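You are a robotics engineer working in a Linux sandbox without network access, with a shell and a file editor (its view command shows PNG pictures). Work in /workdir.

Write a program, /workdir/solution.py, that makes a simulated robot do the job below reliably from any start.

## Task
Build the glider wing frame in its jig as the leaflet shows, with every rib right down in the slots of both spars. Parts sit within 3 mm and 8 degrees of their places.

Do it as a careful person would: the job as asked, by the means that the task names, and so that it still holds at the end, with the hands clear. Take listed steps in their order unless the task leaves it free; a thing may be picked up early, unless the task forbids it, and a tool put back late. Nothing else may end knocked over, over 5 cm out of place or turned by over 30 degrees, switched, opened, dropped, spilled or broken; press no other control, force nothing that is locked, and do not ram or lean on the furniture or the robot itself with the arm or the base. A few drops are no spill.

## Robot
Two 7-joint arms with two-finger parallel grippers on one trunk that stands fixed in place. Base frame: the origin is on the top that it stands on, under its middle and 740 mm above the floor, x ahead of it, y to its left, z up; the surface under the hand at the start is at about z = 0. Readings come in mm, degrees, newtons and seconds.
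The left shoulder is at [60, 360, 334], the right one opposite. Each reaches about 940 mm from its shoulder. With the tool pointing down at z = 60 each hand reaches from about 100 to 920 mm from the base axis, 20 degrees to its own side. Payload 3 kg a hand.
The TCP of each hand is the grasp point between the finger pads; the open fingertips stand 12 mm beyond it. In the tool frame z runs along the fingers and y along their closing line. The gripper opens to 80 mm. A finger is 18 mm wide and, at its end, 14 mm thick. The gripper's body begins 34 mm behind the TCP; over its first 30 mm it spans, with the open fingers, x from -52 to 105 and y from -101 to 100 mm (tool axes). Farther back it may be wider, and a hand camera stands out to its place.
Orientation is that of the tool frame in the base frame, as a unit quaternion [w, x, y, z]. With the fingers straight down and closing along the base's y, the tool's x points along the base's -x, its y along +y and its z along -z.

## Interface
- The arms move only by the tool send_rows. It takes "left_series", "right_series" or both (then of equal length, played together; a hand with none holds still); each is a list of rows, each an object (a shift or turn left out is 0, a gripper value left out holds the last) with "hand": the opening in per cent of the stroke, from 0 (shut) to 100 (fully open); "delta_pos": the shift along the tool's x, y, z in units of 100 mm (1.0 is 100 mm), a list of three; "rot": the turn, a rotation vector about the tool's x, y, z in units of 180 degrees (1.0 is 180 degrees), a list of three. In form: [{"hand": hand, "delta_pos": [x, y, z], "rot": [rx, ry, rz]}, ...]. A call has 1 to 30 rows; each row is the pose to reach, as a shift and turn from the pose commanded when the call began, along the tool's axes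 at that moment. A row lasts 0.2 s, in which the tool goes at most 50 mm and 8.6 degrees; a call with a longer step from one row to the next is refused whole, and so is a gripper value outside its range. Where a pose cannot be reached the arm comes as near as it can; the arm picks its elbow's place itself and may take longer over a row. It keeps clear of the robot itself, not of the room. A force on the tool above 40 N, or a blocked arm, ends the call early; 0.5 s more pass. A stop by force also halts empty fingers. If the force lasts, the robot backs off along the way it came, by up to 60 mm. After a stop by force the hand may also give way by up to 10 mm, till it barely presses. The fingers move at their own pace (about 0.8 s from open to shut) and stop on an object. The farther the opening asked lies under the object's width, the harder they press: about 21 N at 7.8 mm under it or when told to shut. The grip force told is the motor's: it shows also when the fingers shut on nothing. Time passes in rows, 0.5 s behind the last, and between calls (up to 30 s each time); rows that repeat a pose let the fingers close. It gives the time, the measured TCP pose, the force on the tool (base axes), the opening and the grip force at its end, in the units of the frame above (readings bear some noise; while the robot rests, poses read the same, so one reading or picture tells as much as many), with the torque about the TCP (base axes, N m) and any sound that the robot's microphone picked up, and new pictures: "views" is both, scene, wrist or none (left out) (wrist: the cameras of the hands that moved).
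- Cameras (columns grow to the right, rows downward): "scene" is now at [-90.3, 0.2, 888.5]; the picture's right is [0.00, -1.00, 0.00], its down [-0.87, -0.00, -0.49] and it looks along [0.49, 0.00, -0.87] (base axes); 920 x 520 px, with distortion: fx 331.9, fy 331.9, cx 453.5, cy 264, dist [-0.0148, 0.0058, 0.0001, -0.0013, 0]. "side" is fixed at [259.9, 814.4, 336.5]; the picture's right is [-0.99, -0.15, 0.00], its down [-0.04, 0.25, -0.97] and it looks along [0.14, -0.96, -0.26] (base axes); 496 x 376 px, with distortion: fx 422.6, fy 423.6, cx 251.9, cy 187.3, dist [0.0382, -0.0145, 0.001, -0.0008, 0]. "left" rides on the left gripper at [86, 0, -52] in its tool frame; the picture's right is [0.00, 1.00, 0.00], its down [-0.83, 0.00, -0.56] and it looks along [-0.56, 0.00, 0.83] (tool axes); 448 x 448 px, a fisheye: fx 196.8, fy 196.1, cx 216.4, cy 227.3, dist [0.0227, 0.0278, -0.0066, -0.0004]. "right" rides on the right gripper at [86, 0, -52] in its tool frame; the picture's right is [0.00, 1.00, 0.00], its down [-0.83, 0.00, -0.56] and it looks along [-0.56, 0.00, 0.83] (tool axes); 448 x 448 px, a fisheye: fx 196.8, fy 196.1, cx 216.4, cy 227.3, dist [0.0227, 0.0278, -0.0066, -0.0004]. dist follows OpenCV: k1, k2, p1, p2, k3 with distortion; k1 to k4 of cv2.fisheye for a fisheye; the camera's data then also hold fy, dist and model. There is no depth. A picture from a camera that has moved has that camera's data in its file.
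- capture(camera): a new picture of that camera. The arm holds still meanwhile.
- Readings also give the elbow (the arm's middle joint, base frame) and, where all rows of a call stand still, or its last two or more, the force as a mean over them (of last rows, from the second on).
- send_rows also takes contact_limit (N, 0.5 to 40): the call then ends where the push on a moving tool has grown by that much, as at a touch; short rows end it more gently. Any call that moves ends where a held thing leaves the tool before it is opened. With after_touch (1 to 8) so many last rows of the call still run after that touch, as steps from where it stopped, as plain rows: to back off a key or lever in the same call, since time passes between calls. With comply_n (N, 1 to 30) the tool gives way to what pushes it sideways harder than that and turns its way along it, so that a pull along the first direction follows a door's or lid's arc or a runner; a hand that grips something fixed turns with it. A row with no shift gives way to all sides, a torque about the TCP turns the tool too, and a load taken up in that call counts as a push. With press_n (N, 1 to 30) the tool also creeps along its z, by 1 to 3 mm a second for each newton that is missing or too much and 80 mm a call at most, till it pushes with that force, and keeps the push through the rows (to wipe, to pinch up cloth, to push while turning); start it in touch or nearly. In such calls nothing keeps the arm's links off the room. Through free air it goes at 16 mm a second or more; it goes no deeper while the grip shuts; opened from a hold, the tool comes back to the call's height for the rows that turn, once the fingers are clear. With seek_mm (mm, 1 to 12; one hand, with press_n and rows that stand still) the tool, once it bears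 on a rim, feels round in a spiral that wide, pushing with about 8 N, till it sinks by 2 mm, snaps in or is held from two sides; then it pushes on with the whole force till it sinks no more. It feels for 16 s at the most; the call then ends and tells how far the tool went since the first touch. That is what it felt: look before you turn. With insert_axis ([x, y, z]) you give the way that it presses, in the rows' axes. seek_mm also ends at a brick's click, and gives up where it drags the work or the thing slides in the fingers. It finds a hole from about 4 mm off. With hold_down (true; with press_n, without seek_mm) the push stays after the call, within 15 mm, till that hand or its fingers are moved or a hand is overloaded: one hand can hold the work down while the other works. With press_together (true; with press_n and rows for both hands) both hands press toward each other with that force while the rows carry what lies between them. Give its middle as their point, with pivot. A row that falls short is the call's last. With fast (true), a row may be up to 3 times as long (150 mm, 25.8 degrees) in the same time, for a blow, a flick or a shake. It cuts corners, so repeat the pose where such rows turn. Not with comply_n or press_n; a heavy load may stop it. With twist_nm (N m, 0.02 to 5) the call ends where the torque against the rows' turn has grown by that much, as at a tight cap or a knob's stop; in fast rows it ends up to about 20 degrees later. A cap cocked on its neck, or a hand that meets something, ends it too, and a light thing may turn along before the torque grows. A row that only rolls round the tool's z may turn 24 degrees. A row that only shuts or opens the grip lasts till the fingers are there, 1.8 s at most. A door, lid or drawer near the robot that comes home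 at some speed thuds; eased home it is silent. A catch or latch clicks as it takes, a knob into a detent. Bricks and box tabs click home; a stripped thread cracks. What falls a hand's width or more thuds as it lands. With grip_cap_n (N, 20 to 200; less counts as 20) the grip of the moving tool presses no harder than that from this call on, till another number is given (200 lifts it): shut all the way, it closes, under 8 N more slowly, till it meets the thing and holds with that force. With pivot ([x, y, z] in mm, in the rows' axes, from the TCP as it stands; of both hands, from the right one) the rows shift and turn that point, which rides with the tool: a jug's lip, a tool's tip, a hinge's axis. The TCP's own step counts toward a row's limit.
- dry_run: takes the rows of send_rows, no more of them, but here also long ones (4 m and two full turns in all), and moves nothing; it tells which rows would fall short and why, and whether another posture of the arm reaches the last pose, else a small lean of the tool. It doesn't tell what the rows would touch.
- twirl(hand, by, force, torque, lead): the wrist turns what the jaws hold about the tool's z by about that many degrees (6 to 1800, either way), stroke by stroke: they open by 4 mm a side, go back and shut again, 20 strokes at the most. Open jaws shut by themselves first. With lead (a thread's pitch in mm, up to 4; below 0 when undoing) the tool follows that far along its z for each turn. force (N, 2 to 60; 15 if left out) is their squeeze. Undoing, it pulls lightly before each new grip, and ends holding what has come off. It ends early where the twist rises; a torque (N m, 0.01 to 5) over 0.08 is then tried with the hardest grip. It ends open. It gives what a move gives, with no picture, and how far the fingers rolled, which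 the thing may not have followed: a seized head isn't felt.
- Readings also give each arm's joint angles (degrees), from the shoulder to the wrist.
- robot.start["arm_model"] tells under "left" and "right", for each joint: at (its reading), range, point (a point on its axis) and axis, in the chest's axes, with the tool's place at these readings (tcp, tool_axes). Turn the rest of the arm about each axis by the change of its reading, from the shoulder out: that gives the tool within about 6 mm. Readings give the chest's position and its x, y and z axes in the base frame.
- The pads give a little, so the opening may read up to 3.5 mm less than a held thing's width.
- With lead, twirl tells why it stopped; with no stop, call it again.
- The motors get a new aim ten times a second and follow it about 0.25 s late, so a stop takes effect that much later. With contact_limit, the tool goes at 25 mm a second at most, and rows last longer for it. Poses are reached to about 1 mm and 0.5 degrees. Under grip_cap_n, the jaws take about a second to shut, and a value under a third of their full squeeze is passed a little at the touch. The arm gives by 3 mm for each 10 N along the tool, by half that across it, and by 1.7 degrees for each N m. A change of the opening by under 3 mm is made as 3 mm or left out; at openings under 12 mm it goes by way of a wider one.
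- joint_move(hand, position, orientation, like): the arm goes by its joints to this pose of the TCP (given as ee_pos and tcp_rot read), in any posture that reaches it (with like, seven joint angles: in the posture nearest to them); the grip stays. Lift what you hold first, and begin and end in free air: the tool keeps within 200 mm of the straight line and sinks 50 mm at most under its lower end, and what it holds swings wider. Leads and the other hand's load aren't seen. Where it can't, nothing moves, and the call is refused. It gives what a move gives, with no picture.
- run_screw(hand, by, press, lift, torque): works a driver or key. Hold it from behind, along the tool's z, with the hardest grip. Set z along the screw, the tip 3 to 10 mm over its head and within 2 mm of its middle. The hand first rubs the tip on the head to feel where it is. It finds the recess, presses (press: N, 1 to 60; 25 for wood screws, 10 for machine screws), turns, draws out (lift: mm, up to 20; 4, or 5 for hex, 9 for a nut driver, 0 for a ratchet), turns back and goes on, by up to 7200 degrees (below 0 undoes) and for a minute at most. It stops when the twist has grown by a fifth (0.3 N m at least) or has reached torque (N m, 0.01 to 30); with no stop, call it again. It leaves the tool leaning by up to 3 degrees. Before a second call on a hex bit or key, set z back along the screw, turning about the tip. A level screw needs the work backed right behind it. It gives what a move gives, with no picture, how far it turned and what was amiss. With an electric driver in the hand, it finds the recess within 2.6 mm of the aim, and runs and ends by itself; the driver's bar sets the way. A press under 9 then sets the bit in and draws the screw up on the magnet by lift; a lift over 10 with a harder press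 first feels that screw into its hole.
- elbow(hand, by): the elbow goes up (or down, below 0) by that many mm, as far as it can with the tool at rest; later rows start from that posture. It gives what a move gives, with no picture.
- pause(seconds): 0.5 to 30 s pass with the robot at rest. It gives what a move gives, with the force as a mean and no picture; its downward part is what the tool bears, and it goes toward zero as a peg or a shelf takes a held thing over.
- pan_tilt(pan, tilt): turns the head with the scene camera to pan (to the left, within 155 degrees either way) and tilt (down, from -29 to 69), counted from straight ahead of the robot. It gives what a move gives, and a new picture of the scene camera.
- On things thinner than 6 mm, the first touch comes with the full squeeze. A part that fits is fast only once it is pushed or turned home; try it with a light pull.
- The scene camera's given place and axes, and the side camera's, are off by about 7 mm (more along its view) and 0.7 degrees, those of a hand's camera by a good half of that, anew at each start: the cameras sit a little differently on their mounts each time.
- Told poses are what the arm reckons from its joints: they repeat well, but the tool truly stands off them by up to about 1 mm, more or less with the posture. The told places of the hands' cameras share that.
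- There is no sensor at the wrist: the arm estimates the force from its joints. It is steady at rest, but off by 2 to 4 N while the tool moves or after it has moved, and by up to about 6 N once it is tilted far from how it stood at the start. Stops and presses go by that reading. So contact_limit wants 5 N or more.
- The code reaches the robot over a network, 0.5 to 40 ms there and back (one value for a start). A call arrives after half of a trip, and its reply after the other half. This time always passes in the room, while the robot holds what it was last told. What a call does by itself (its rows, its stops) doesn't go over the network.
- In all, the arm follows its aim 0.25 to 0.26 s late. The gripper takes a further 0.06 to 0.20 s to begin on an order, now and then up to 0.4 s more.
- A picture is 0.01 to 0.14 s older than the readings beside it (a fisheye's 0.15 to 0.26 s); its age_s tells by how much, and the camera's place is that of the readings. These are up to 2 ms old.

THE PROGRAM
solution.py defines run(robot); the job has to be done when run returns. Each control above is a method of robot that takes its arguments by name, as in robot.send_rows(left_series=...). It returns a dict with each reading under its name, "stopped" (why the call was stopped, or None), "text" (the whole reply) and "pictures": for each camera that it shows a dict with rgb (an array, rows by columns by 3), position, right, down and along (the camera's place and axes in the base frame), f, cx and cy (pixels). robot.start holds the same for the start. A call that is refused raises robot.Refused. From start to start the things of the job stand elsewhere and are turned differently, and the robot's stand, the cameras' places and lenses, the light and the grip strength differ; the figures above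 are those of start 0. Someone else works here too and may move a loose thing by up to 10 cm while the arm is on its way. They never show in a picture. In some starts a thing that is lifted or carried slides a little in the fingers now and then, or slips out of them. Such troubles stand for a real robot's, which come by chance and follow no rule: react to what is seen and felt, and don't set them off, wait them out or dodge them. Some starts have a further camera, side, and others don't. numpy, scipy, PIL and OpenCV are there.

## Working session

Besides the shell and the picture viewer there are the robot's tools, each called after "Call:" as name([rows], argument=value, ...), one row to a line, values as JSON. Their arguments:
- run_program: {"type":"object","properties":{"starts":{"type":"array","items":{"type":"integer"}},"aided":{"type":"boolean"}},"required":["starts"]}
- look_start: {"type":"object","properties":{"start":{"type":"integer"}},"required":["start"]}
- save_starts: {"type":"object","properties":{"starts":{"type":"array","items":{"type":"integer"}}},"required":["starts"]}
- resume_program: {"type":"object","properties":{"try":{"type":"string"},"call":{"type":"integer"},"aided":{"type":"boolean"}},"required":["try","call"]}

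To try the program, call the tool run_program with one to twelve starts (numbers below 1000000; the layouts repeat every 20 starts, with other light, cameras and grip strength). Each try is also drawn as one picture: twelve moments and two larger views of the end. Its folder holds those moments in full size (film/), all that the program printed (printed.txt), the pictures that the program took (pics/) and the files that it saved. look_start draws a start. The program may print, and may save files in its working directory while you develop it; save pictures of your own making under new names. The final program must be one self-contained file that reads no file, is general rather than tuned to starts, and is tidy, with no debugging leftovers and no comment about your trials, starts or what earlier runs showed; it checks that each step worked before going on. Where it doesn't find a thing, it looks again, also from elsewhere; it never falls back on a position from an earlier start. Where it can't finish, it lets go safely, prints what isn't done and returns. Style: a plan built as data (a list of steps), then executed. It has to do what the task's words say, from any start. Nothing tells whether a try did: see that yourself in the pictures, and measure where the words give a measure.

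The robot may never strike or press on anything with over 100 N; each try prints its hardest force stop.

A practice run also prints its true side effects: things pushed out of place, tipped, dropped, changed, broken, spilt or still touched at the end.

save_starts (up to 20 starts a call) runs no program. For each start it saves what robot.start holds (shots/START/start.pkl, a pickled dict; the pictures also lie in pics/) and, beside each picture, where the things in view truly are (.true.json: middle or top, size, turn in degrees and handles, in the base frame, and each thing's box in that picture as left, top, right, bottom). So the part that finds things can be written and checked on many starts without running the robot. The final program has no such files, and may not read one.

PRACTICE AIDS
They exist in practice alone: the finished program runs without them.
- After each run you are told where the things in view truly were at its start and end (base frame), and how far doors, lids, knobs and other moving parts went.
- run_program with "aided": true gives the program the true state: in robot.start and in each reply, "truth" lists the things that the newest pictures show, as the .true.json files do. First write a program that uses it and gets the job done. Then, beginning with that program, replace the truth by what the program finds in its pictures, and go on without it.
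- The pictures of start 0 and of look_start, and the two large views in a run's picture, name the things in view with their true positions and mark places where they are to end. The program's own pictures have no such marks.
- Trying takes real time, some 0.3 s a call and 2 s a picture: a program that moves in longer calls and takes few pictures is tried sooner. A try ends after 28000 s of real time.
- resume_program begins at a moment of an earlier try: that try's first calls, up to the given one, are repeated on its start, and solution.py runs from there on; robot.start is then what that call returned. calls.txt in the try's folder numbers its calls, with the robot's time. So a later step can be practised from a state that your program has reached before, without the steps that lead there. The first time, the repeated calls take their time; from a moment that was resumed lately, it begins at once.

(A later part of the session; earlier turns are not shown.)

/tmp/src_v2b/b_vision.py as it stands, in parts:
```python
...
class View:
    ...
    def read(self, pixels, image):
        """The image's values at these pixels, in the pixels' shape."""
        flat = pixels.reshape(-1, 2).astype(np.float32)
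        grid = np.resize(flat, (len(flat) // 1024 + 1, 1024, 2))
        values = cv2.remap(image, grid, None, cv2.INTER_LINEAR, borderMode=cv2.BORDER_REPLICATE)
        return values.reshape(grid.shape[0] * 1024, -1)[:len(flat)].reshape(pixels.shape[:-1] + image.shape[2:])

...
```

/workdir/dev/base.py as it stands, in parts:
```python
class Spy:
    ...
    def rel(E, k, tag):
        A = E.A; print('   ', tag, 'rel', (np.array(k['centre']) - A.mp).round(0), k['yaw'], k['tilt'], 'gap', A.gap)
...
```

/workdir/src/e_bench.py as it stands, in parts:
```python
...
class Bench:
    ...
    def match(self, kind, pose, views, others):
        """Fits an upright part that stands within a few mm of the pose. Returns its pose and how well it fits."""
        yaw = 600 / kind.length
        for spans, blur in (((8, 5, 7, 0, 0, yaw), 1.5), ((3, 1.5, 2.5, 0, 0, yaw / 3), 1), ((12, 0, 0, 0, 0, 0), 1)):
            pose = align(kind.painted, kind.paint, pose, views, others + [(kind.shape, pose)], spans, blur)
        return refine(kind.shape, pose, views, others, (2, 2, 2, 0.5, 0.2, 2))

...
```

```bash
cd /workdir; cat > dev/t59.py <<'E'
import glob,re,sys
import numpy as np
E=[]
for f in sorted(glob.glob(f'runs/{sys.argv[1]}*/log.txt')):
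    L=open(f).read().split('\n')
    for i,l in enumerate(L):
        if '  level' not in l: continue
        P=[];rel=None
        for l2 in L[i+1:]:
            if 'level' in l2 or 'STEP' in l2: break
            m=re.search(r'press (\d+),(-?\d+) -> (-?[\d.]+) ',l2)
            if m: P.append(float(m[3]))
            if 'released' in l2: rel=l2.split('released')[1]; k=len(P)
        if not rel: continue
        T=eval(rel[rel.index('['):]); sp=[t for t in T if t[0]=='main']; rb=[t for t in T if t[0]=='wing']
        if not sp or not rb: print(f[5:16],rel); continue
        c={'orange':40,'white':36,'blue':32}[rel.split()[1]]; h={'orange':15.5,'white':14.5,'blue':13.5}[rel.split()[1]]
        e=rb[0][1][0]-(255+c-h*np.sin(np.radians(rb[0][2]))); E.append(e)
        print(f[5:16],rel.split()[0][0],rel.split()[1][:4],'spar',sp[0][1][0],sp[0][2],'rib tilt',rb[0][2],'e %.1f'%e,P[:k],P[k:])
print(np.mean(E),np.std(E))
E
python dev/t59.py 092
```

```text
092_start24 l oran spar 256.0 6 rib tilt 2 e 1.5 [4.7] [2.8, -0.4, 0.0]
092_start24 r oran spar 256.0 6 rib tilt 5 e 0.4 [4.8] [2.4, -0.1, -0.1]
092_start24 l whit spar 256.0 5 rib tilt 4 e 0.0 [4.5] [2.7, 4.1, 2.5, 3.6, 2.5, -0.4, -0.1]
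092_start24 r whit spar 255.0 2 rib tilt 4 e 0.0 [5.5] [2.9, -0.2, 0.1]
092_start24 l blue spar 255.0 4 rib tilt 5 e 0.2 [4.7] [2.5, 0.1, -0.2]
092_start24 r blue spar 255.0 1 rib tilt 4 e 0.9 [9.5, 9.3, 9.3, 9.8, 9.8, 10.1, 10.2, 9.5, 9.6, 6.1] [2.5, 0.8, -0.3]
092_start25 l oran spar 256.0 6 rib tilt 3 e 1.8 [5.9] [1.2, -0.4, -0.2]
092_start25 r oran spar 255.0 0 rib tilt 3 e -0.2 [9.2, 5.3] [2.6, 0.2, 0.2]
092_start25 l whit spar 255.0 5 rib tilt 5 e 0.3 [5.1] [2.7, 0.3, -0.0]
092_start25 r whit spar 256.0 6 rib tilt 4 e 1.0 [5.2] [3.1, 4.0, 2.8, 3.5, 2.6, 3.0, 1.0]
092_start25 l blue spar 255.0 4 rib tilt 4 e 0.9 [6.2] [3.1, -0.0, -0.3]
092_start25 r blue spar 256.0 5 rib tilt 4 e 0.9 [4.4] [1.1, 0.4, 0.4]
092_start32 l oran spar 256.0 5 rib tilt 2 e 0.5 [4.3] [2.4, -0.0, -0.1]
092_start32 r oran spar 255.0 0 rib tilt 4 e 0.1 [4.9] [2.5, 0.1, 0.2]
092_start32 l whit spar 255.0 3 rib tilt 4 e 0.0 [4.2] [3.1, 3.3, 2.3, -0.6, 0.1]
092_start32 r whit spar 255.0 4 rib tilt 4 e 0.0 [5.8] [3.2, 0.1, 0.2]
092_start32 l blue spar 256.0 6 rib tilt 5 e 0.2 [5.0] [1.3, 0.1, 0.0]
092_start32 r blue spar 255.0 4 rib tilt 5 e 0.2 [5.0] [1.4, 0.2, -0.1]
092_start37 l oran spar 255.0 1 rib tilt 3 e -0.2 [3.1] [2.9, 0.1, 0.3]
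092_start37 r oran spar 255.0 3 rib tilt 3 e -0.2 [5.4] [2.4, 2.8, 0.1, 0.0, -0.2]
092_start37 l whit spar 256.0 5 rib tilt 4 e 0.0 [5.1] [2.9, 3.5, 2.5, 3.0, 2.0, 0.2, 0.1]
092_start37 r whit spar 255.0 3 rib tilt 4 e 0.0 [6.1] [1.3, 0.3, -0.0]
092_start37 l blue spar 256.0 5 rib tilt 4 e -0.1 [4.5] [2.6, 0.1, 0.1]
092_start37 r blue spar 255.0 4 rib tilt 4 e -0.1 [4.1] [2.4, 3.1, 1.2, 0.4, -0.3]
092_start44 l oran spar 256.0 4 rib tilt 2 e 1.5 [5.4] [2.9, -0.1, 0.0]
092_start44 r oran spar 255.0 0 rib tilt 4 e 0.1 [2.7] [2.6, 0.2, 0.1]
092_start44 l whit spar 255.0 0 rib tilt 3 e -0.2 [9.1, 4.9] [2.3, -0.1, -0.8]
092_start44 r whit spar 255.0 4 rib tilt 4 e 0.0 [4.7] [1.7, -0.0, 0.1]
092_start44 l blue spar 255.0 4 rib tilt 3 e 0.7 [8.7, 8.7, 8.5, 5.9] [1.4, -0.0, 0.4]
092_start44 r blue spar 255.0 5 rib tilt 5 e 0.2 [5.8] [2.6, 0.1, 0.2]
092_start48 l oran spar 256.0 6 rib tilt 1 e 0.3 [9.5, 9.4, 9.6, 9.5, 9.7, 9.6, 9.5, 9.7, 9.3, 9.3, 9.0, 8.2, 2.7] [2.3, -0.1, -0.2]
092_start48 r oran spar 255.0 0 rib tilt 4 e 0.1 [4.8] [2.7, 0.2, 0.1]
092_start48 l whit spar 255.0 0 rib tilt 4 e 0.0 [2.2] [2.9, -0.4, -0.1]
092_start48 r whit spar 255.0 2 rib tilt 4 e 0.0 [8.9, 3.7] [2.4, 0.1, 0.2]
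092_start48 l blue spar 255.0 5 rib tilt 5 e 0.2 [5.8] [3.1, -0.0, 0.1]
092_start48 r blue spar 256.0 5 rib tilt 6 e 0.4 [5.9] [0.0, 0.5, 0.0]
0.32164780083466205 0.5154303315460421
```

```bash
cd /workdir; for s in 24 48 37 25; do echo == $s; grep -vE "refine|lines|stock|grasp|leaflet " runs/092_start$s/log.txt | grep -B3 -A2 -E "## call.*(force on the tool passed|blocked)" | cut -c1-260; done
```

```text
== 24
 334.4     press 256,-26 -> 4.8 | 19.6/-0 17.8/3 15.5/6 13.5/7 9.9/6 9.4/15 8.8/19 8.6/21 4.8/14 5.2/1 | xy [0.29 0.08]
 337.1   released right orange rib [('main', [256.0, -55.0, 19.0], 6), ('wing', [294.0, -26.0, 33.0], 5)]
 347.0     press 319,-20 -> 2.4 | 12.4/0 9.7/2 5.7/1 4.0/4 2.4/4 4.6/0 | xy [ 0.4  -0.47]
 357.8    ## call 259 stopped in row 1 (right hand): the force on the tool passed its limit at 71 N (the readings are from after the stop); the commanded pose is now the measured one []
 358.5     press 252,-20 -> -0.1 | 5.9/1 3.9/2 3.6/7 3.1/15 2.7/1 -0.1/0 1.5/-1 | xy [-0.21 -0.33]
 371.9     press 319,-20 -> -0.1 | 2.9/-1 0.2/-1 0.0/6 -0.1/14 -0.1/19 -0.1/24 1.7/-0 | xy [0.3  0.33]
== 48
 587.9   home [255.8  -2.3  38.4][ 0.1  9.9 -0.2] gap 5.8 call 446
 590.0   home [255.5 -14.3  38.3][ 0.1  9.9 -0.2] gap 5.8 call 448
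 600.0     press 255,-14 -> 8.9 | 19.5/-0 17.9/3 16.0/7 15.1/10 13.5/13 10.5/13 8.9/18 8.9/23 8.9/-1 | xy [0.59 0.19]
 605.0    ## call 463 stopped in row 2 (right hand): the force on the tool passed its limit at 40 N (the readings are from after the stop); the commanded pose is now the measured one []
 605.7     press 256,-14 -> 3.7 | 8.8/9 8.8/17 8.7/22 3.7/-1 4.5/-2 | xy [-0.5 -1.5]
 608.5   released right white rib [('main', [255.0, -105.0, 19.0], 2), ('wing', [290.0, -16.0, 30.0], 4)]
--
 938.0     press 252,-69 -> -0.1 | 4.1/-0 0.9/0 0.1/7 -0.1/12 -0.1/20 1.4/-0 | xy [ 0.35 -0.29]
 949.1     press 319,-70 -> -0.1 | 4.6/-1 0.9/-1 0.0/4 -0.1/12 -0.1/20 2.1/-2 | xy [ 0.05 -0.17]
 960.6     press 252,-9 -> -0.0 | 3.7/0 1.4/1 0.2/8 0.1/16 -0.0/21 2.0/0 | xy [ 0.17 -0.28]
 973.1    ## call 752 stopped in row 4 (left hand): the force on the tool passed its limit at 40 N (the readings are from after the stop); the commanded pose is now the measured one []
 973.1     press 319,-10 -> -0.0 | 3.5/0 0.8/0 0.1/6 -0.0/14 -0.0/19 -0.0/22 0.3/2 | xy [ 0.37 -0.17]
 985.2     press 252,51 -> 0.3 | 4.7/-0 1.3/0 0.6/7 0.4/17 0.3/22 2.3/-1 | xy [0.39 0.22]
== 37
 231.4   released left orange rib [('main', [255.0, -55.0, 19.0], 1), ('wing', [294.0, -84.0, 30.0], 3)]
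 239.7     press 318,-80 -> 2.9 | 12.5/-0 9.4/1 5.7/1 2.9/0 5.0/0 | xy [0.37 0.  ]
 253.5     press 251,-80 -> 0.1 | 5.8/-0 3.5/1 0.6/2 0.5/11 0.4/15 0.3/20 0.1/22 2.1/-2 | xy [0.17 0.23]
 260.9    ## call 183 stopped in row 3 (left hand): the force on the tool passed its limit at 40 N (the readings are from after the stop); the commanded pose is now the measured one []
 261.6     press 318,-80 -> 0.3 | 3.4/1 0.5/0 0.3/1 2.0/-0 | xy [-0.33  0.  ]
 263.4 STEP left orange rib into both spars call 186 cpu 21
--
 476.7     press 318,-140 -> 2.5 | 3.9/2 3.0/4 2.8/12 2.6/18 2.6/20 2.5/22 4.1/-2 | xy [ 1.02 -0.1 ]
 489.7     press 267,-140 -> 3.0 | 4.6/1 4.2/6 3.7/13 3.4/17 3.2/23 3.0/28 4.5/-1 | xy [ 0.62 -0.51]
 503.0     press 318,-140 -> 2.0 | 3.6/1 2.5/6 2.4/11 2.3/17 2.1/24 2.0/29 3.7/0 | xy [ 0.82 -0.4 ]
 513.9    ## call 380 stopped in row 2 (left hand): the force on the tool passed its limit at 50 N (the readings are from after the stop); the commanded pose is now the measured one []
 514.6     press 259,-140 -> 0.2 | 3.6/2 3.2/8 3.1/12 2.9/19 2.6/26 0.2/-2 1.9/-3 | xy [-0.08  0.06]
 529.4     press 318,-140 -> 0.1 | 1.6/-0 0.5/6 0.3/11 0.3/16 0.2/23 0.1/30 0.1/34 1.8/-2 | xy [-0.08  0.  ]
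--
 834.7     press 319,100 -> 2.4 | 12.2/-1 8.6/-0 7.2/0 4.4/3 4.0/4 2.4/6 4.1/-1 | xy [1.9  0.06]
 847.4     press 252,100 -> 3.1 | 6.7/1 4.5/3 4.2/8 3.3/13 3.1/20 3.1/21 5.5/0 | xy [0.6  0.49]
 860.6     press 319,100 -> 1.2 | 4.3/2 3.3/4 1.6/8 1.4/12 1.3/19 1.2/22 3.1/-1 | xy [1.4  0.46]
 870.5    ## call 641 stopped in row 4 (right hand): the force on the tool passed its limit at 40 N (the readings are from after the stop); the commanded pose is now the measured one []
 871.2     press 268,100 -> 0.4 | 4.2/0 3.5/7 3.0/9 2.8/17 0.4/0 2.3/-1 | xy [-0.   -0.05]
 885.9     press 319,100 -> -0.3 | 0.7/0 0.0/6 -0.1/13 -0.2/19 -0.3/26 -0.3/28 -0.3/30 1.0/-1 | xy [-0.    0.26]
== 25
 420.4   released left white rib [('main', [255.0, -55.0, 19.0], 5), ('wing', [290.0, -144.0, 32.0], 5)]
 432.1    !! moved main spar [255.0, -55.0, 20.0] -90.0 -> [256.0, -56.0, 19.0] -90.0 7
 433.2     press 318,-140 -> 2.7 | 12.0/-2 10.5/1 9.2/6 5.4/3 4.4/8 3.6/10 2.7/10 4.5/-1 | xy [ 0.95 -0.28]
 444.3    ## call 324 stopped in row 3 (left hand): the force on the tool passed its limit at 40 N (the readings are from after the stop); the commanded pose is now the measured one []
 445.0     press 251,-139 -> 0.3 | 5.1/2 3.4/0 2.2/4 1.7/12 1.4/18 0.3/2 1.9/1 | xy [-0.25  0.02]
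 456.8     press 318,-140 -> -0.0 | 2.7/0 0.4/1 0.1/6 0.1/12 -0.0/22 1.7/0 | xy [ 0.15 -0.58]
--
 573.5     press 319,40 -> 2.6 | 4.0/2 3.0/6 2.8/14 2.7/21 2.6/29 4.5/-1 | xy [0.95 0.36]
 586.7     press 260,41 -> 3.0 | 4.6/3 3.9/10 3.7/15 3.4/23 3.2/30 3.0/32 4.7/-0 | xy [0.45 0.07]
 598.9    !! moved wing rib [295.0, -85.0, 26.0] -90.0 -> [294.0, -85.0, 29.0] -90.0 4
 598.9    ## call 444 stopped in row 4 (right hand): the force on the tool passed its limit at 40 N (the readings are from after the stop); the commanded pose is now the measured one []
 599.6     press 319,40 -> 1.0 | 3.2/2 2.8/7 2.6/15 2.5/22 2.3/29 1.0/1 2.9/1 | xy [-0.15 -0.34]
 601.5 TROUBLE the white rib stands 3.0 mm high at the main spar and 1.0 mm at the rear one
--
1047.4   check carbon tube off -1.3
1063.8   check carbon tube off 0.1
1063.8 STEP servo saddle astride the rear spar call 803 cpu 53
1090.8    ## call 817 stopped in row 3 (right hand): the arm was blocked (forearm on something outside); the commanded pose is now the measured one ['the right forearm leant on something, up to 111 N']
1090.8 TROUBLE the right hand did not arrive (stopped in row 3 (right hand): the arm was blocked (forearm on something outside); the commanded pose is now the measured one)
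1091.8    ## call 818 None ['the right forearm leant on something, up to 5 N']
1095.2    ## call 820 stopped in row 1 (right hand): the arm was blocked (forearm on something outside); the commanded pose is now the measured one ['the right forearm leant on something, up to 17 N']
1095.2 TROUBLE the right hand did not arrive (stopped in row 1 (right hand): the arm was blocked (forearm on something outside); the commanded pose is now the measured one)
1098.0    ## call 821 None ['the right forearm leant on something, up to 14 N']
1100.5    ## call 822 stopped in row 2 (right hand): the arm was blocked (forearm on something outside); the commanded pose is now the measured one ['the right forearm leant on something, up to 22 N']
1100.5 TROUBLE the right hand did not arrive (stopped in row 2 (right hand): the arm was blocked (forearm on something outside); the commanded pose is now the measured one)
1103.4    ## call 823 None ['the right forearm leant on something, up to 23 N']
```

```bash
cd /workdir; sed -n '/STEP servo saddle/,$p' runs/092_start25/log.txt | cut -c1-230 | head -60; awk '$1>=803 && $1<=826' runs/092_start25/trace.txt | cut -c1-220
```

```text
1063.8 STEP servo saddle astride the rear spar call 803 cpu 53
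1090.8    ## call 817 stopped in row 3 (right hand): the arm was blocked (forearm on something outside); the commanded pose is now the measured one ['the right forearm leant on something, up to 111 N']
1090.8 TROUBLE the right hand did not arrive (stopped in row 3 (right hand): the arm was blocked (forearm on something outside); the commanded pose is now the measured one)
1091.8    ## call 818 None ['the right forearm leant on something, up to 5 N']
1095.2    ## call 820 stopped in row 1 (right hand): the arm was blocked (forearm on something outside); the commanded pose is now the measured one ['the right forearm leant on something, up to 17 N']
1095.2 TROUBLE the right hand did not arrive (stopped in row 1 (right hand): the arm was blocked (forearm on something outside); the commanded pose is now the measured one)
1098.0    ## call 821 None ['the right forearm leant on something, up to 14 N']
1100.5    ## call 822 stopped in row 2 (right hand): the arm was blocked (forearm on something outside); the commanded pose is now the measured one ['the right forearm leant on something, up to 22 N']
1100.5 TROUBLE the right hand did not arrive (stopped in row 2 (right hand): the arm was blocked (forearm on something outside); the commanded pose is now the measured one)
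1103.4    ## call 823 None ['the right forearm leant on something, up to 23 N']
1118.2   stock servo saddle [(655.0, -349.0, -64), (766.0, -355.0, -12), (484.0, -172.0, -87), (496.0, 44.0, -45)]
1118.2 STEP servo saddle astride the rear spar call 832 cpu 54
1127.0     refine servo saddle v [47] [ 663.5 -348.8   -0.7][  0.    0.  -62.3] step [-0.26  0.91 -0.96  0.01  0.01 -0.39] share 0.49
1127.0     refine servo saddle v [47] [ 674.  -338.2    6.3][-0.  -0.  27.2] step [-0.03 -0.01  0.11 -0.04 -0.   -0.88] share 0.50
1127.0     refine servo saddle v [47] [ 674.4 -343.2   -1. ][  0.1  -0.  117.4] step [-0.03 -0.06 -0.3   0.07 -0.   -0.29] share 0.67
1127.0     refine servo saddle v [47] [ 679.4 -345.9    4.1][   0.     0.  -152.4] step [-0.12  0.13 -0.35  0.    0.01 -0.03] share 0.57
1127.0     refine servo saddle v [47] [ 521.7 -175.1    8.5][ 0.   0.  77.5] step [ 0.44 -0.31  0.16  0.    0.    0.15] share 0.36
1127.0     refine servo saddle v [47] [ 526.9 -182.1    2.8][  0.    0.  174.8] step [-0.06 -0.12  0.64  0.    0.01  0.43] share 0.43
1127.0     refine servo saddle v [47] [ 674.1 -343.3   -0.6][  0.1  -0.  117.4] step [ 0.22 -0.98 -1.43  0.06  0.    0.35] share 0.66
1127.0     refine servo saddle v [47] [ 672.6 -339.4    9.6][   0.    0. -153.] step [-0.05  0.08  0.02  0.01  0.   -0.07] share 0.53
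1127.0     refine servo saddle v [47] [ 531.8 -171.6    8.6][ 0.1 -0.  89.6] step [ 0.26 -0.6   0.34  0.1  -0.    0.26] share 0.42
1127.0     refine servo saddle v [47] [ 527.5 -192.2    3. ][ -0.   -0.  179.8] step [-0.44 -0.23  0.39 -0.01 -0.    0.42] share 0.38
1127.0     grasp ('[ 674.4 -343.2   33. ][  0.   -0.  102.4]', 34)
1138.0     refine servo saddle v [48] [ 674.5 -343.1   -1. ][  0.    0.  116.4] step [ 0.04 -0.03  0.   -0.05  0.   -0.24] share 0.47
1138.0     grasp ('[ 674.5 -343.1   33. ][  0.    0.  101.4]', 34)
1146.0   took servo saddle gap 11.8 slip [ 0.41  0.   -0.14  0.   -0.32  0.  ] call 847
1155.3     refine servo saddle v [49] [316.6 -55.4  42.9][ 0.   2.8 89.8] step [-0.01  0.18 -0.09  0.02  0.35 -0.06] share 0.77
1155.3     refine frame v [49] [255.2 -54.9   9.1][ 0.  -0.  -0.1] step [ 0.69  0.06  0.08  0.   -0.    0.01] share 0.84
1155.3   home [317.4 -56.8  42.2][-0.  -2.4 90. ] gap 11.8 call 852
1168.2     press 317,-57 -> 0.9 | 24.5/-0 20.2/0 18.3/-0 14.8/0 12.0/0 9.3/0 5.5/0 2.8/0 1.1/2 0.9/11 1.0/13 1.8/-1 | xy [0.23 0.2 ]
1171.3   released right servo saddle [('main', [255.0, -55.0, 19.0], 3)]
1174.6     refine frame v [50] [255.3 -54.1   9. ][-0.   0.  -0.2] step [ 0.76  0.82 -0.04 -0.   -0.   -0.09] share 0.88
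1174.6     refine servo saddle v [50] [317.3 -54.7   8.9][ 0.6 -0.  89.8] step [-0.44 -0.03 -0.06  0.56 -0.04 -0.  ] share 0.63
1174.6   check servo saddle off -0.4
1174.6 STEP hands clear call 869 cpu 61
1182.2 END cpu 61
803 left 1063.8 [272.9, -52.7, 98.8] [-0.123, 0.001, 0.992, -0.001] elbow [176.1, 246.0, 617.0] [30.3, 16.2, 28.7, 139.4, 7.8, 33.9, 51.6] [-0.2, 1.5, 2.1] 13.0
804 left 1066.2 [452.5, 193.5, 215.9] [-0.034, 0.002, 0.999, 0.0] elbow [87.1, 337.0, 658.9] [10.1, -8.9, 12.6, 146.7, 4.8, 45.6, 18.8] [-0.1, 1.3, 0.3] 13.0
805 left 1067.3 [520.4, 285.1, 258.4] [-0.002, 0.002, 1.0, 0.002] elbow [96.1, 349.8, 658.0] [3.8, -8.2, 5.4, 139.6, 0.9, 48.7, 8.4] [-1.2, 1.5, -0.5] 13.0
806 left 1068.4 [520.2, 284.8, 259.3] [-0.001, 0.001, 1.0, 0.002] elbow [93.8, 342.0, 658.1] [-5.4, -8.5, 14.6, 139.6, 2.5, 48.8, 7.3] [-0.9, 2.4, -0.4] 13.0
807 right 1071.0 [519.2, -395.3, 259.5] [0.002, -0.001, 1.0, 0.0] elbow [89.9, -365.0, 659.1] [-1.9, -9.4, -2.5, 141.0, -0.5, 48.2, -4.1] [0.7, -0.4, 1.7] 0.0
808 right 1073.2 [428.6, -394.9, 248.8] [0.001, -0.125, 0.992, -0.001] elbow [3.1, -367.0, 656.0] [-0.3, -24.6, -5.3, 157.3, -3.2, 47.2, -17.4] [0.3, -0.8, 0.7] 34.1
809 right 1074.9 [429.0, -396.7, 217.4] [-0.001, -0.477, 0.879, 0.002] elbow [26.0, -383.1, 658.1] [6.8, -20.7, -13.4, 158.9, -6.9, 41.7, -57.6] [0.2, -0.1, 0.8] 34.1
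810 right 1075.9 [428.9, -396.6, 217.4] [-0.001, -0.476, 0.88, 0.002] elbow [27.0, -365.0, 659.2] [-1.6, -20.3, -4.4, 159.0, -2.1, 41.5, -60.9] [0.2, -0.1, 0.8] 34.1
811 right 1077.7 [428.9, -398.4, 184.8] [-0.001, 0.762, -0.648, 0.008] elbow [52.9, -377.0, 660.0] [4.8, -15.8, -11.7, 161.0, -6.5, 33.8, -100.3] [0.4, -0.4, 1.0] 34.1
812 right 1079.0 [428.9, -398.7, 165.1] [-0.005, 0.892, -0.45, 0.048] elbow [65.8, -382.1, 660.0] [7.6, -13.6, -15.5, 164.5, -12.4, 23.7, -123.1] [0.4, 0.6, 0.4] 34.1
813 right 1080.0 [429.1, -398.7, 165.3] [-0.004, 0.891, -0.451, 0.048] elbow [67.1, -366.0, 659.9] [-2.7, -13.3, -3.8, 164.6, -5.9, 23.4, -127.4] [0.6, 0.3, 0.1] 34.1
814 right 1081.7 [428.4, -400.0, 135.0] [-0.005, 0.989, -0.112, 0.101] elbow [100.9, -377.0, 658.0] [6.6, -7.3, -15.1, 168.5, -7.4, 7.2, -168.4] [-0.4, -0.8, 1.0] 34.1
815 right 1084.0 [467.7, -400.5, 121.1] [-0.01, 0.99, 0.064, 0.121] elbow [147.1, -390.1, 647.1] [104.9, -3.8, -111.4, 162.5, 5.0, 2.6, -199.4] [-0.6, 0.2, 0.4] 34.1
816 right 1089.4 [467.4, -400.5, 120.8] [-0.008, 0.991, 0.063, 0.119] elbow [149.9, -371.0, 648.0] [-44.6, 1.9, 41.9, 161.8, 19.8, 3.5, -209.9] [0.0, -1.3, 1.5] 34.1
817 right 1090.8 [544.5, -401.9, 104.0] [-0.005, 0.991, 0.063, 0.114] elbow [208.2, -409.2, 621.0] [-28.8, 14.3, 20.3, 147.7, -13.1, 6.5, -183.9] [-0.4, 0.1, 0.4] 34.1
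818 right 1091.8 [544.4, -401.4, 103.9] [-0.005, 0.992, 0.062, 0.114] elbow [209.8, -394.2, 621.9] [-20.0, 13.6, 13.7, 148.0, -1.7, 6.1, -192.5] [-0.7, 0.2, 0.1] 34.1
819 right 1093.0 [467.5, -402.2, 120.1] [-0.005, 0.991, 0.062, 0.116] elbow [151.1, -369.0, 648.1] [-30.3, 1.8, 27.5, 161.6, 19.5, 3.9, -209.5] [0.5, -0.2, 1.4] 34.1
820 right 1095.2 [467.2, -401.3, 120.7] [-0.002, 0.992, 0.063, 0.112] elbow [144.9, -406.0, 645.9] [-82.0, 5.5, 70.3, 161.6, -18.8, 4.4, -181.0] [0.4, 0.3, 1.3] 34.1
821 right 1098.0 [467.0, -401.7, 121.1] [-0.003, 0.992, 0.064, 0.112] elbow [149.0, -367.1, 648.0] [-23.3, 1.4, 20.2, 161.7, 17.5, 4.5, -207.8] [-0.6, 0.7, 1.2] 34.1
822 right 1100.5 [467.4, -400.1, 121.5] [0.001, 0.992, 0.066, 0.112] elbow [143.9, -407.0, 645.9] [-83.4, 5.4, 71.6, 161.4, -20.9, 4.8, -179.3] [1.0, -0.9, 0.4] 34.1
823 right 1103.4 [467.8, -400.2, 121.9] [0.003, 0.992, 0.067, 0.109] elbow [148.0, -366.9, 648.0] [-20.1, 1.2, 16.4, 161.7, 12.6, 4.8, -204.0] [0.6, -0.2, 0.0] 34.1
824 right 1105.1 [428.9, -400.2, 132.0] [0.002, 0.994, -0.052, 0.101] elbow [107.0, -363.9, 656.9] [-6.9, -6.4, 1.4, 168.5, 3.7, 6.3, -183.2] [1.0, 0.3, 1.1] 34.1
825 right 1106.9 [428.6, -398.6, 160.6] [0.001, 0.916, -0.396, 0.054] elbow [73.0, -347.0, 660.2] [-16.0, -12.8, 11.6, 165.1, 1.3, 21.7, -139.0] [-0.4, 0.1, -0.6] 34.1
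826 right 1109.2 [428.4, -397.3, 206.1] [0.001, -0.582, 0.813, 0.0] elbow [40.8, -320.8, 658.1] [-24.0, -19.8, 19.8, 159.6, 10.5, 39.6, -84.6] [1.0, -0.9, -0.4] 34.1
```

```bash
cd /workdir; cat src/d_arm.py; sed -n '/STEP servo saddle/,$p' runs/086_start25/log.txt | cut -c1-230 | head -24
```

```text
# ---------------------------------------------------------------- the arms

HAND_POINTS = Shape(
    Prism([(-102, -100), (102, -100), (102, -48), (98, -39), (88, -33.5), (-88, -33.5), (-98, -39), (-102, -48)], -26, 26, ACROSS),
    Prism([(26, -100), (108, -85), (108, -45), (72, -45)], -15, 15),
    box(-54, -26, -16, 16, -84, -42),
    Prism([(50 * np.cos(a), 50 * np.sin(a)) for a in np.radians(range(0, 360, 45))], -260, -100, Pose(R=turn(X, 90))),
    spacing=12).points
WRIST_RADIUS = 60
HANDS_APART = 160
ROWS_TO_STOP = 3
FINGER_POINTS = Shape(Prism([(0, 12), (0, -34), (26, -34), (26, -28), (14, -5), (14, 12)], -9, 9, ACROSS), spacing=3).points


def finger_points(opening):
    one = FINGER_POINTS + Y * opening / 2
    return np.r_[one, one * (1, -1, 1)]


def hand_cover(gap):
    """Palm and fingers as they hide things from the hand's camera, a little generous."""
    sections = [(11, gap / 2 - 0.3, gap / 2 + 17, -10, 13.5), (12, gap / 2 + 1, gap / 2 + 28, -36, -9)]
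    fingers = [box(-half, half, *sorted((s * inner, s * outer)), z0, z1) for half, inner, outer, z0, z1 in sections for s in (-1, 1)]
    return Shape(*fingers, box(-30, 26, -104, 104, -110, -31), spacing=100)


def attitude(yaw=0, pitch=0, roll=0):
    """The tool pointing down, then turned and leant. Unturned, it has its camera on the robot's side."""
    return turn(Z, yaw) @ turn(Y, pitch) @ turn(X, roll) @ turn(Y, 180)


def heading(tool):
    return float(np.degrees(np.arctan2(-tool.R[0, 1], tool.R[1, 1])))


class Trouble(Exception):
    """Something did not go as planned."""


class Arm:
    """One arm: its readings, the pose it was last sent to, its camera and what it holds."""

    def __init__(self, robot, side):
        self.robot, self.side = robot, side
        self.sign = 1 if side == 'left' else -1
        self.shoulder, self.bias = np.array([60, 360 * self.sign, 334]), np.zeros(3)
        self.read(robot.start)
        self.aim = self.pose
        self.mount = self.pose.inv() * View(robot.start['pictures'][side]).pose
        self.kind = self.held = self.dropped = None

    def read(self, reply):
        w, *xyz = reply[f'{self.side}_tcp_rot']
        self.pose = Pose(reply[f'{self.side}_ee_pos'] + self.bias, Rotation.from_quat([*xyz, w]).as_matrix())
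        self.push = reply[f'{self.side}_force'][2]
        self.gap = reply[f'{self.side}_finger_gap']
        self.joints = list(reply[f'{self.side}_joint angles'])
        self.elbow_out = self.sign * (reply[f'{self.side}_elbow'][1] - self.shoulder[1])

    def correct(self, shift):
        """Shifts all readings, so that both arms agree on where things are."""
        self.bias, self.pose, self.aim = self.bias + shift, self.pose.shifted(shift), self.aim.shifted(shift)

    def twist(self, tool):
        """About the last joint's angle in this pose."""
        x, y, _ = tool.p - self.shoulder
        return (self.sign * (heading(tool) - np.degrees(np.arctan2(y, x))) + 225) % 360 - 225

    def wrist(self, tool):
        """About where the forearm ends in this pose: the middle of the wrist's hinge, and its two ends."""
        flange, axis = tool((0, 0, -207)), tool.R[:, 2]
        elbow = (self.shoulder + flange) / 2 + (0, -60 * self.sign, 400)
        hinge = unit(np.cross(axis, elbow - flange))
        return flange + 88 * np.cross(hinge, axis) + np.outer((0, -80, 80), hinge)

    def strain(self, tool):
        """By how many mm or degrees the pose lies outside the arm's easy reach.

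        Within that, the upper arm hardly leans back and the wrist stays on the shoulder's side of the tool.
        """
        wrist, twist = self.wrist(tool)[0], self.twist(tool)
        reach = wrist - self.shoulder
        span = np.linalg.norm(reach)
        back = np.degrees(np.arcsin(reach[2] / span) + np.arccos(np.clip((span**2 - 47600) / (653 * span), -1, 1))) - 75
        flip = np.degrees(np.arccos(dot(*unit(tool.inv()([wrist, self.shoulder])[:, :2]))))
        return max(0, 235 - span, span - 690, back - 14, flip - 100, twist - 115, -195 - twist)

    def send(self, poses, opening=None, **options):
        """Sends the tool through the poses, one to a row, and returns the last reply."""
        hand, way = {} if opening is None else {'hand': opening / 0.8}, [self.aim] + poses
        for first in range(0, len(poses), 30):
            some = poses[first:first + 30]
            rows = [{'delta_pos': (step[:3] / 100).tolist(), 'rot': (step[3:] / 180).tolist(), **hand} for step in map(self.aim.to, some)]
            reply = self.robot.send_rows(**{f'{self.side}_series': rows}, **options)
            self.read(reply)
            self.aim = self.pose if reply['stopped'] else some[-1]
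            if reply['stopped']:
                break
        if self.kind and self.gap < 2:
            row = np.argmin([self.pose.off(pose)[0] for pose in way])
            self.dropped, self.kind = (self.kind, way[max(row - ROWS_TO_STOP, 0)] * self.held), None
            raise Trouble(f'the {self.dropped[0].name} has slipped out of the fingers')
        return reply

    def move(self, *goals, pace=45, opening=None, **options):
        """Moves through free air by way of the goals, and checks that the hand has arrived."""
        stopped = self.send(path(self.aim, goals, pace, 8), opening, **options)['stopped']
        if stopped or (self.aim.off(self.pose) > (4, 3)).any():
            self.aim = self.pose
            raise Trouble(f'the {self.side} hand did not arrive ({stopped or "out of reach"})')
        self.aim = self.aim.nudged(0.4 * self.aim.to(self.pose))

    def cruise(self, goals, pace, opening):
        """Moves a long way in stages, between which it keeps the elbow from swinging out."""
        poses = path(self.aim, goals, 0.9 * pace, 7.2)
        while poses:
            swing, lift, roll = self.joints[:3]
            if self.flipped() or self.elbow_out > 22 or (abs(roll) > 35 and lift < 20) or (swing > 32 and lift < 5):
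                self.unwind(20 if lift > 5 else 0)
            swing = abs(self.joints[0])
            count = int(np.clip(min((45 - self.elbow_out) / max(6, 0.4 * swing), (80 - swing) / 6), 3, 12))
            self.move(*poses[:count], pace=pace, opening=opening)
            poses = poses[count:]

    def flipped(self):
        """Whether the forearm has rolled over, so that the wrist has to bend backward, where it soon meets its stop."""
        return abs(self.joints[4]) > 110 and self.joints[5] < 5

    def unwind(self, lean):
        """Turns the upper arm, with the tool at rest, so that the elbow leans this far to the left when the arm reaches out.

        A forearm that has rolled over is rolled back. Where the arm finds no way to do so, it stays as it is.
        """
        swing, lift, roll, elbow, forearm, bend, last = self.joints
        wanted, wrist = lean * self.sign, [0, -bend, self.twist(self.aim)] if self.flipped() else [forearm, bend, last]
        if self.flipped() or abs(roll - wanted) > 10:
            x, y, z, w = Rotation.from_matrix(self.aim.R).as_quat().tolist()
            with contextlib.suppress(self.robot.Refused):
                self.read(self.robot.joint_move(hand=self.side, position=(self.aim.p - self.bias).tolist(), orientation=[w, x, y, z],
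                                                like=[swing + roll - wanted, lift, wanted, elbow, *wrist]))

    def grip(self, opening):
        self.send([self.aim] * 4, opening)

    def let_go(self, opening, away):
        self.kind = None
        self.grip(opening)
        self.move(self.aim.shifted(2 * unit(away)), self.aim.shifted(away), pace=15)

    def look(self):
        view = View(self.send([self.aim] * 2, views='wrist')['pictures'][self.side])
        view.pose, view.covers = self.pose * self.mount, [(hand_cover(self.gap), self.pose)]
        return view

    def press(self, home, goal, force):
        """Sinks straight toward home, till goal mm above it or till it pushes with the force.

        Under a push the arm gives outward from its shoulder, so the aim leans against that.
        Takes the push off again and returns the height reached.
        """
        rows, ease = (2, 0.5) if self.kind else (4, 2.0)
        free, drift, outward = self.push, np.zeros(3), unit((home.p - self.shoulder) * (1, 1, 0))
        asked = height = self.pose.p[2] - home.p[2]
        while height > goal + 0.7 and asked > goal - 12 and self.push - free < force:
            asked -= np.clip(min(height - goal, 0.3 * (force + 2 - self.push + free)), 1.2, 3)
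            drift = (drift - 0.5 * (self.pose.p - home.p) * (1, 1, 0)).clip(-1, 1)
            step = self.aim.to(home.shifted(drift - 0.12 * max(self.push - free, 0) * outward + asked * Z))
            stopped = self.send([self.aim.nudged(step * (n + 1) / rows) for n in range(rows)])['stopped']
            height = min(height, self.pose.p[2] - home.p[2])
            if stopped:
                break
        self.send(between(self.aim, Pose(self.pose.p + ease * Z, self.aim.R), 3, 8))
        return height


 954.0 STEP servo saddle astride the rear spar call 717 cpu 51
 968.7     refine servo saddle v [46] [ 670.4 -337.3   -5.6][ -0.    0.  -21.6] step [ 0.35  0.3  -0.17 -0.01  0.    0.03] share 0.36
 968.7     refine servo saddle v [46] [ 658.5 -345.4   -0.4][-0.   0.  63.6] step [ 0.23  0.49  0.34 -0.04  0.   -0.21] share 0.36
 968.7     refine servo saddle v [46] [ 674.2 -342.7   -1.1][ -0.    0.  118.2] step [ 0.13  0.05  0.07 -0.04  0.01  0.38] share 0.70
 968.7     refine servo saddle v [46] [ 680.  -346.1    9. ][   0.   -0. -152.] step [ 0.28  0.06  0.72  0.02 -0.02  0.17] share 0.43
 968.7     refine servo saddle v [46] [ 652.3 -346.8   -3. ][ 0.   0.  79.5] step [ 0.2  -0.25  0.06  0.02  0.   -0.61] share 0.37
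 968.7     refine servo saddle v [46] [ 670.8 -347.     3.9][  -0.     0.  -175.1] step [-0.14  0.1  -0.05 -0.01  0.01 -0.62] share 0.42
 968.7     refine servo saddle v [46] [ 674.3 -342.6   -1.3][ -0.    0.  118.2] step [-0.16  0.26  0.19 -0.03  0.01  0.32] share 0.70
 968.7     refine servo saddle v [46] [ 679.6 -346.4   10.3][   0.   -0. -152.] step [ 0.01 -0.03  0.45  0.04 -0.02  0.12] share 0.42
 968.7     refine servo saddle v [46] [ 642.  -354.     8.2][-0.  0. 98.] step [-0.42  0.3  -0.12 -0.01  0.   -0.22] share 0.32
 968.7     refine servo saddle v [46] [ 650.8 -355.8   10.6][  -0.     0.  -165.6] step [-0.22  0.   -0.2  -0.02  0.    0.45] share 0.35
 968.7     grasp ('[ 674.3 -342.6   32.7][-0.   0.  90.2]', 34)
 979.3     refine servo saddle v [47] [ 674.5 -342.3   -1.3][ -0.1   0.  117.2] step [ 0.14  0.11  0.02 -0.05  0.01  0.08] share 0.62
 979.3     grasp ('[ 674.5 -342.3   32.7][-0.   0.  89.2]', 34)
 987.4   took servo saddle gap 11.8 slip [ 0.24  0.   -0.19  0.   -0.39  0.  ] call 735
 997.2     refine servo saddle v [48] [316.6 -55.4  43.1][-0.  -0.5 89.8] step [ 0.14  0.27  0.18  0.05 -0.4  -0.07] share 0.75
 997.2     refine frame v [48] [255.3 -54.7   8.8][0. 0. 0.] step [ 0.69  0.18 -0.16  0.    0.    0.15] share 0.81
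 997.2   home [317.5 -53.4  41.8][-0.1  0.8 90.1] gap 11.8 call 741
1011.1     press 318,-53 -> -0.4 | 23.9/1 21.2/0 18.7/1 15.0/1 12.0/1 9.3/1 6.3/1 3.3/1 0.2/0 -0.3/9 -0.3/8 -0.4/14 0.5/0 | xy [-0.17  0.21]
1017.5     refine frame v [49] [255.2 -54.4   9.1][ 0.   0.  -0.1] step [ 0.59  0.53  0.14 -0.   -0.    0.06] share 0.85
1017.5     refine servo saddle v [49] [317.2 -54.2   9. ][ 0.3  0.  89.9] step [ 0.47 -0.   -0.12  0.33  0.03 -0.06] share 0.62
1017.5   check servo saddle off 0.2
1017.5 STEP hands clear call 759 cpu 57
1025.2 END cpu 58
```

```bash
cd /workdir; grep -l leant runs/0[5-9]*/log.txt runs/0[5-9]*/printed.txt 2>/dev/null | tr '\n' ' '; echo; grep -h leant runs/05[3-9]*/log.txt runs/0[6-9]*/log.txt | cut -c1-60,150-260 | head -20; cat > dev/t60.py <<'E'
import glob,re,sys
import numpy as np
for f in sorted(glob.glob('runs/*/trace.txt')):
    if int(f[5:8])<int(sys.argv[1]): continue
    R=[]
    for l in open(f):
        m=re.match(r'(\d+) right ([\d.]+) (\[.*?\]) (\[.*?\]) elbow (\[.*?\]) (\[.*?\])',l)
        if m: R.append((int(m[1]),eval(m[3]),eval(m[5]),eval(m[6])))
    if len(R)<100: continue
    out=np.array([-r[2][1]-360 for r in R]); i=out.argmax()
    print(f[5:16],'n',len(R),'max out %.0f'%out[i],'n>30:',(out>30).sum(),R[i][0],R[i][1],R[i][3],'minJ7 %.0f'%min(r[3][6] for r in R))
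E
python dev/t60.py 53
```

```text
runs/051_start24/log.txt runs/051_start35/log.txt runs/054_start37/log.txt runs/092_start25/log.txt 
 156.2    ## call 101 stopped in row 3 (right hand): the arm'the right forearm leant on something, up to 23 N']
 158.6    ## call 102 None ['the right forearm leant on some
1090.8    ## call 817 stopped in row 3 (right hand): the arm'the right forearm leant on something, up to 111 N']
1091.8    ## call 818 None ['the right forearm leant on some
1095.2    ## call 820 stopped in row 1 (right hand): the arm'the right forearm leant on something, up to 17 N']
1098.0    ## call 821 None ['the right forearm leant on some
1100.5    ## call 822 stopped in row 2 (right hand): the arm'the right forearm leant on something, up to 22 N']
1103.4    ## call 823 None ['the right forearm leant on some
053_start24 n 177 max out 23 n>30: 0 234 [522.0, -393.4, 259.7] [18.2, -9.7, -22.2, 140.4, -5.0, 48.5, -0.7] minJ7 -93
053_start25 n 757 max out 35 n>30: 1 1083 [594.3, -450.0, 120.3] [-12.9, 18.5, 3.2, 129.2, -2.4, 32.2, 99.5] minJ7 -154
053_start27 n 158 max out 24 n>30: 0 237 [518.6, -395.8, 259.3] [18.6, -10.1, -23.0, 140.8, -4.9, 48.8, -0.9] minJ7 -90
053_start32 n 107 max out 24 n>30: 0 246 [519.5, -394.5, 258.6] [18.8, -9.9, -22.9, 140.7, -5.3, 48.7, 0.1] minJ7 -92
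053_start34 n 321 max out 44 n>30: 9 708 [598.5, -446.5, 33.6] [-11.5, 30.9, 2.1, 126.5, -2.7, 22.4, -97.2] minJ7 -105
053_start37 n 346 max out 26 n>30: 0 744 [572.1, -342.5, 65.2] [-12.9, 23.5, 13.3, 133.9, -13.8, 23.8, -81.3] minJ7 -99
053_start39 n 301 max out 42 n>30: 2 757 [520.1, -393.5, 259.7] [34.1, -11.6, -37.9, 140.5, -9.5, 49.2, 3.1] minJ7 -111
053_start40 n 154 max out 23 n>30: 0 229 [521.2, -392.6, 260.0] [18.7, -9.7, -22.7, 140.3, -4.6, 49.0, -1.2] minJ7 -94
053_start41 n 157 max out 25 n>30: 0 237 [519.8, -395.3, 259.6] [19.8, -10.1, -24.0, 140.6, -5.6, 48.9, -0.2] minJ7 -92
053_start43 n 282 max out 26 n>30: 0 540 [520.0, -395.3, 259.9] [20.0, -10.2, -24.3, 140.7, -5.2, 48.4, -0.6] minJ7 -94
053_start46 n 397 max out 29 n>30: 0 653 [518.1, -397.2, 259.8] [21.8, -10.6, -26.3, 141.0, -6.1, 48.6, 0.3] minJ7 -92
053_start50 n 307 max out 24 n>30: 0 384 [519.4, -395.4, 259.9] [18.2, -10.1, -22.4, 140.8, -5.3, 48.6, -0.5] minJ7 -160
059_start76 n 386 max out 26 n>30: 0 673 [506.2, -355.6, 244.4] [26.2, -10.8, -25.6, 143.5, -6.3, 47.4, 4.8] minJ7 -93
069_start67 n 309 max out 31 n>30: 1 412 [520.8, -395.6, 259.4] [25.5, -10.4, -29.7, 140.5, -6.6, 48.7, 0.5] minJ7 -149
069_start76 n 507 max out 27 n>30: 0 518 [518.8, -398.5, 259.8] [20.9, -10.3, -25.4, 140.7, -5.9, 48.9, -0.2] minJ7 -89
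075_start16 n 424 max out 25 n>30: 0 863 [427.9, -375.1, 253.4] [8.1, -25.8, -11.0, 157.2, -6.2, 48.4, -4.4] minJ7 -179
075_start56 n 307 max out 28 n>30: 0 574 [519.6, -395.8, 259.5] [22.3, -10.2, -26.5, 140.5, -5.8, 49.1, 0.1] minJ7 -89
075_start76 n 297 max out 28 n>30: 0 588 [502.5, -358.3, 246.6] [25.4, -11.8, -25.2, 144.2, -6.6, 47.4, 5.5] minJ7 -90
077_start16 n 2106 max out 25 n>30: 0 655 [497.9, -362.2, 245.6] [21.0, -12.0, -21.3, 144.9, -5.8, 47.7, 4.2] minJ7 -41
078_start16 n 263 max out 26 n>30: 0 228 [496.8, -363.7, 246.0] [21.4, -12.3, -21.9, 145.0, -6.1, 47.8, 4.3] minJ7 -32
079_start16 n 201 max out 28 n>30: 0 332 [518.5, -396.5, 259.0] [22.0, -10.5, -26.4, 141.0, -6.3, 48.5, 0.2] minJ7 -34
080_start16 n 483 max out 41 n>30: 5 499 [403.8, -338.8, 25.8] [-15.4, 21.4, 7.4, 146.9, -135.6, 1.6, -47.0] minJ7 -209
080_start42 n 291 max out 37 n>30: 3 206 [337.6, -449.5, 37.8] [-14.1, 9.2, -3.6, 164.6, -10.4, 19.8, -7.2] minJ7 -101
080_start44 n 588 max out 29 n>30: 0 266 [519.6, -395.7, 259.2] [22.9, -10.3, -27.1, 140.7, -6.3, 48.7, 0.2] minJ7 -154
080_start45 n 304 max out 25 n>30: 0 576 [519.6, -396.8, 260.0] [18.7, -10.1, -23.2, 140.7, -5.1, 48.7, -0.9] minJ7 -148
080_start47 n 306 max out 27 n>30: 0 580 [519.1, -395.4, 259.5] [21.4, -10.3, -25.6, 140.7, -5.9, 48.8, 0.0] minJ7 -88
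080_start48 n 401 max out 28 n>30: 0 211 [338.1, -450.8, 38.5] [-4.7, 9.3, -11.9, 164.6, -5.8, 19.8, -10.9] minJ7 -158
084_start44 n 151 max out 16 n>30: 0 76 [520.0, -396.4, 259.3] [10.5, -9.6, -14.9, 140.8, -3.3, 48.2, -2.0] minJ7 -2
086_start24 n 425 max out 31 n>30: 1 615 [517.9, -396.3, 260.0] [24.7, -10.8, -29.0, 140.8, -7.1, 49.1, 1.1] minJ7 -163
086_start25 n 286 max out 29 n>30: 0 559 [518.5, -395.5, 259.8] [22.6, -10.5, -26.9, 140.7, -6.0, 48.9, 0.1] minJ7 -149
086_start32 n 320 max out 27 n>30: 0 616 [519.8, -395.8, 259.1] [21.6, -10.0, -26.0, 140.4, -5.3, 49.1, -0.7] minJ7 -89
086_start37 n 278 max out 26 n>30: 0 455 [518.5, -396.9, 259.9] [20.3, -10.3, -24.7, 140.7, -5.5, 49.0, -0.4] minJ7 -90
086_start44 n 438 max out 29 n>30: 0 304 [519.5, -395.2, 258.4] [22.8, -10.3, -27.1, 140.8, -5.9, 48.5, 0.0] minJ7 -148
086_start48 n 284 max out 28 n>30: 0 200 [338.5, -450.3, 38.0] [-5.2, 9.4, -11.3, 164.6, -5.5, 19.8, -11.0] minJ7 -160
092_start24 n 372 max out 26 n>30: 0 470 [518.2, -395.4, 260.6] [19.7, -10.4, -24.0, 140.8, -5.2, 49.0, -0.6] minJ7 -153
092_start25 n 392 max out 49 n>30: 5 817 [544.5, -401.9, 104.0] [-28.8, 14.3, 20.3, 147.7, -13.1, 6.5, -183.9] minJ7 -210
092_start32 n 288 max out 27 n>30: 0 577 [519.2, -395.3, 259.1] [21.9, -10.2, -26.1, 140.7, -5.8, 48.8, 0.1] minJ7 -88
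092_start37 n 345 max out 23 n>30: 0 857 [511.3, -357.8, 244.7] [25.6, -9.8, -25.1, 142.4, -6.2, 47.8, 0.8] minJ7 -89
092_start44 n 289 max out 23 n>30: 0 449 [519.3, -396.2, 259.6] [17.7, -9.9, -22.1, 140.6, -4.8, 48.9, -0.9] minJ7 -157
092_start48 n 299 max out 29 n>30: 0 646 [518.3, -446.9, 259.6] [15.6, -9.2, -26.1, 139.6, -5.5, 49.0, -6.3] minJ7 -158
```

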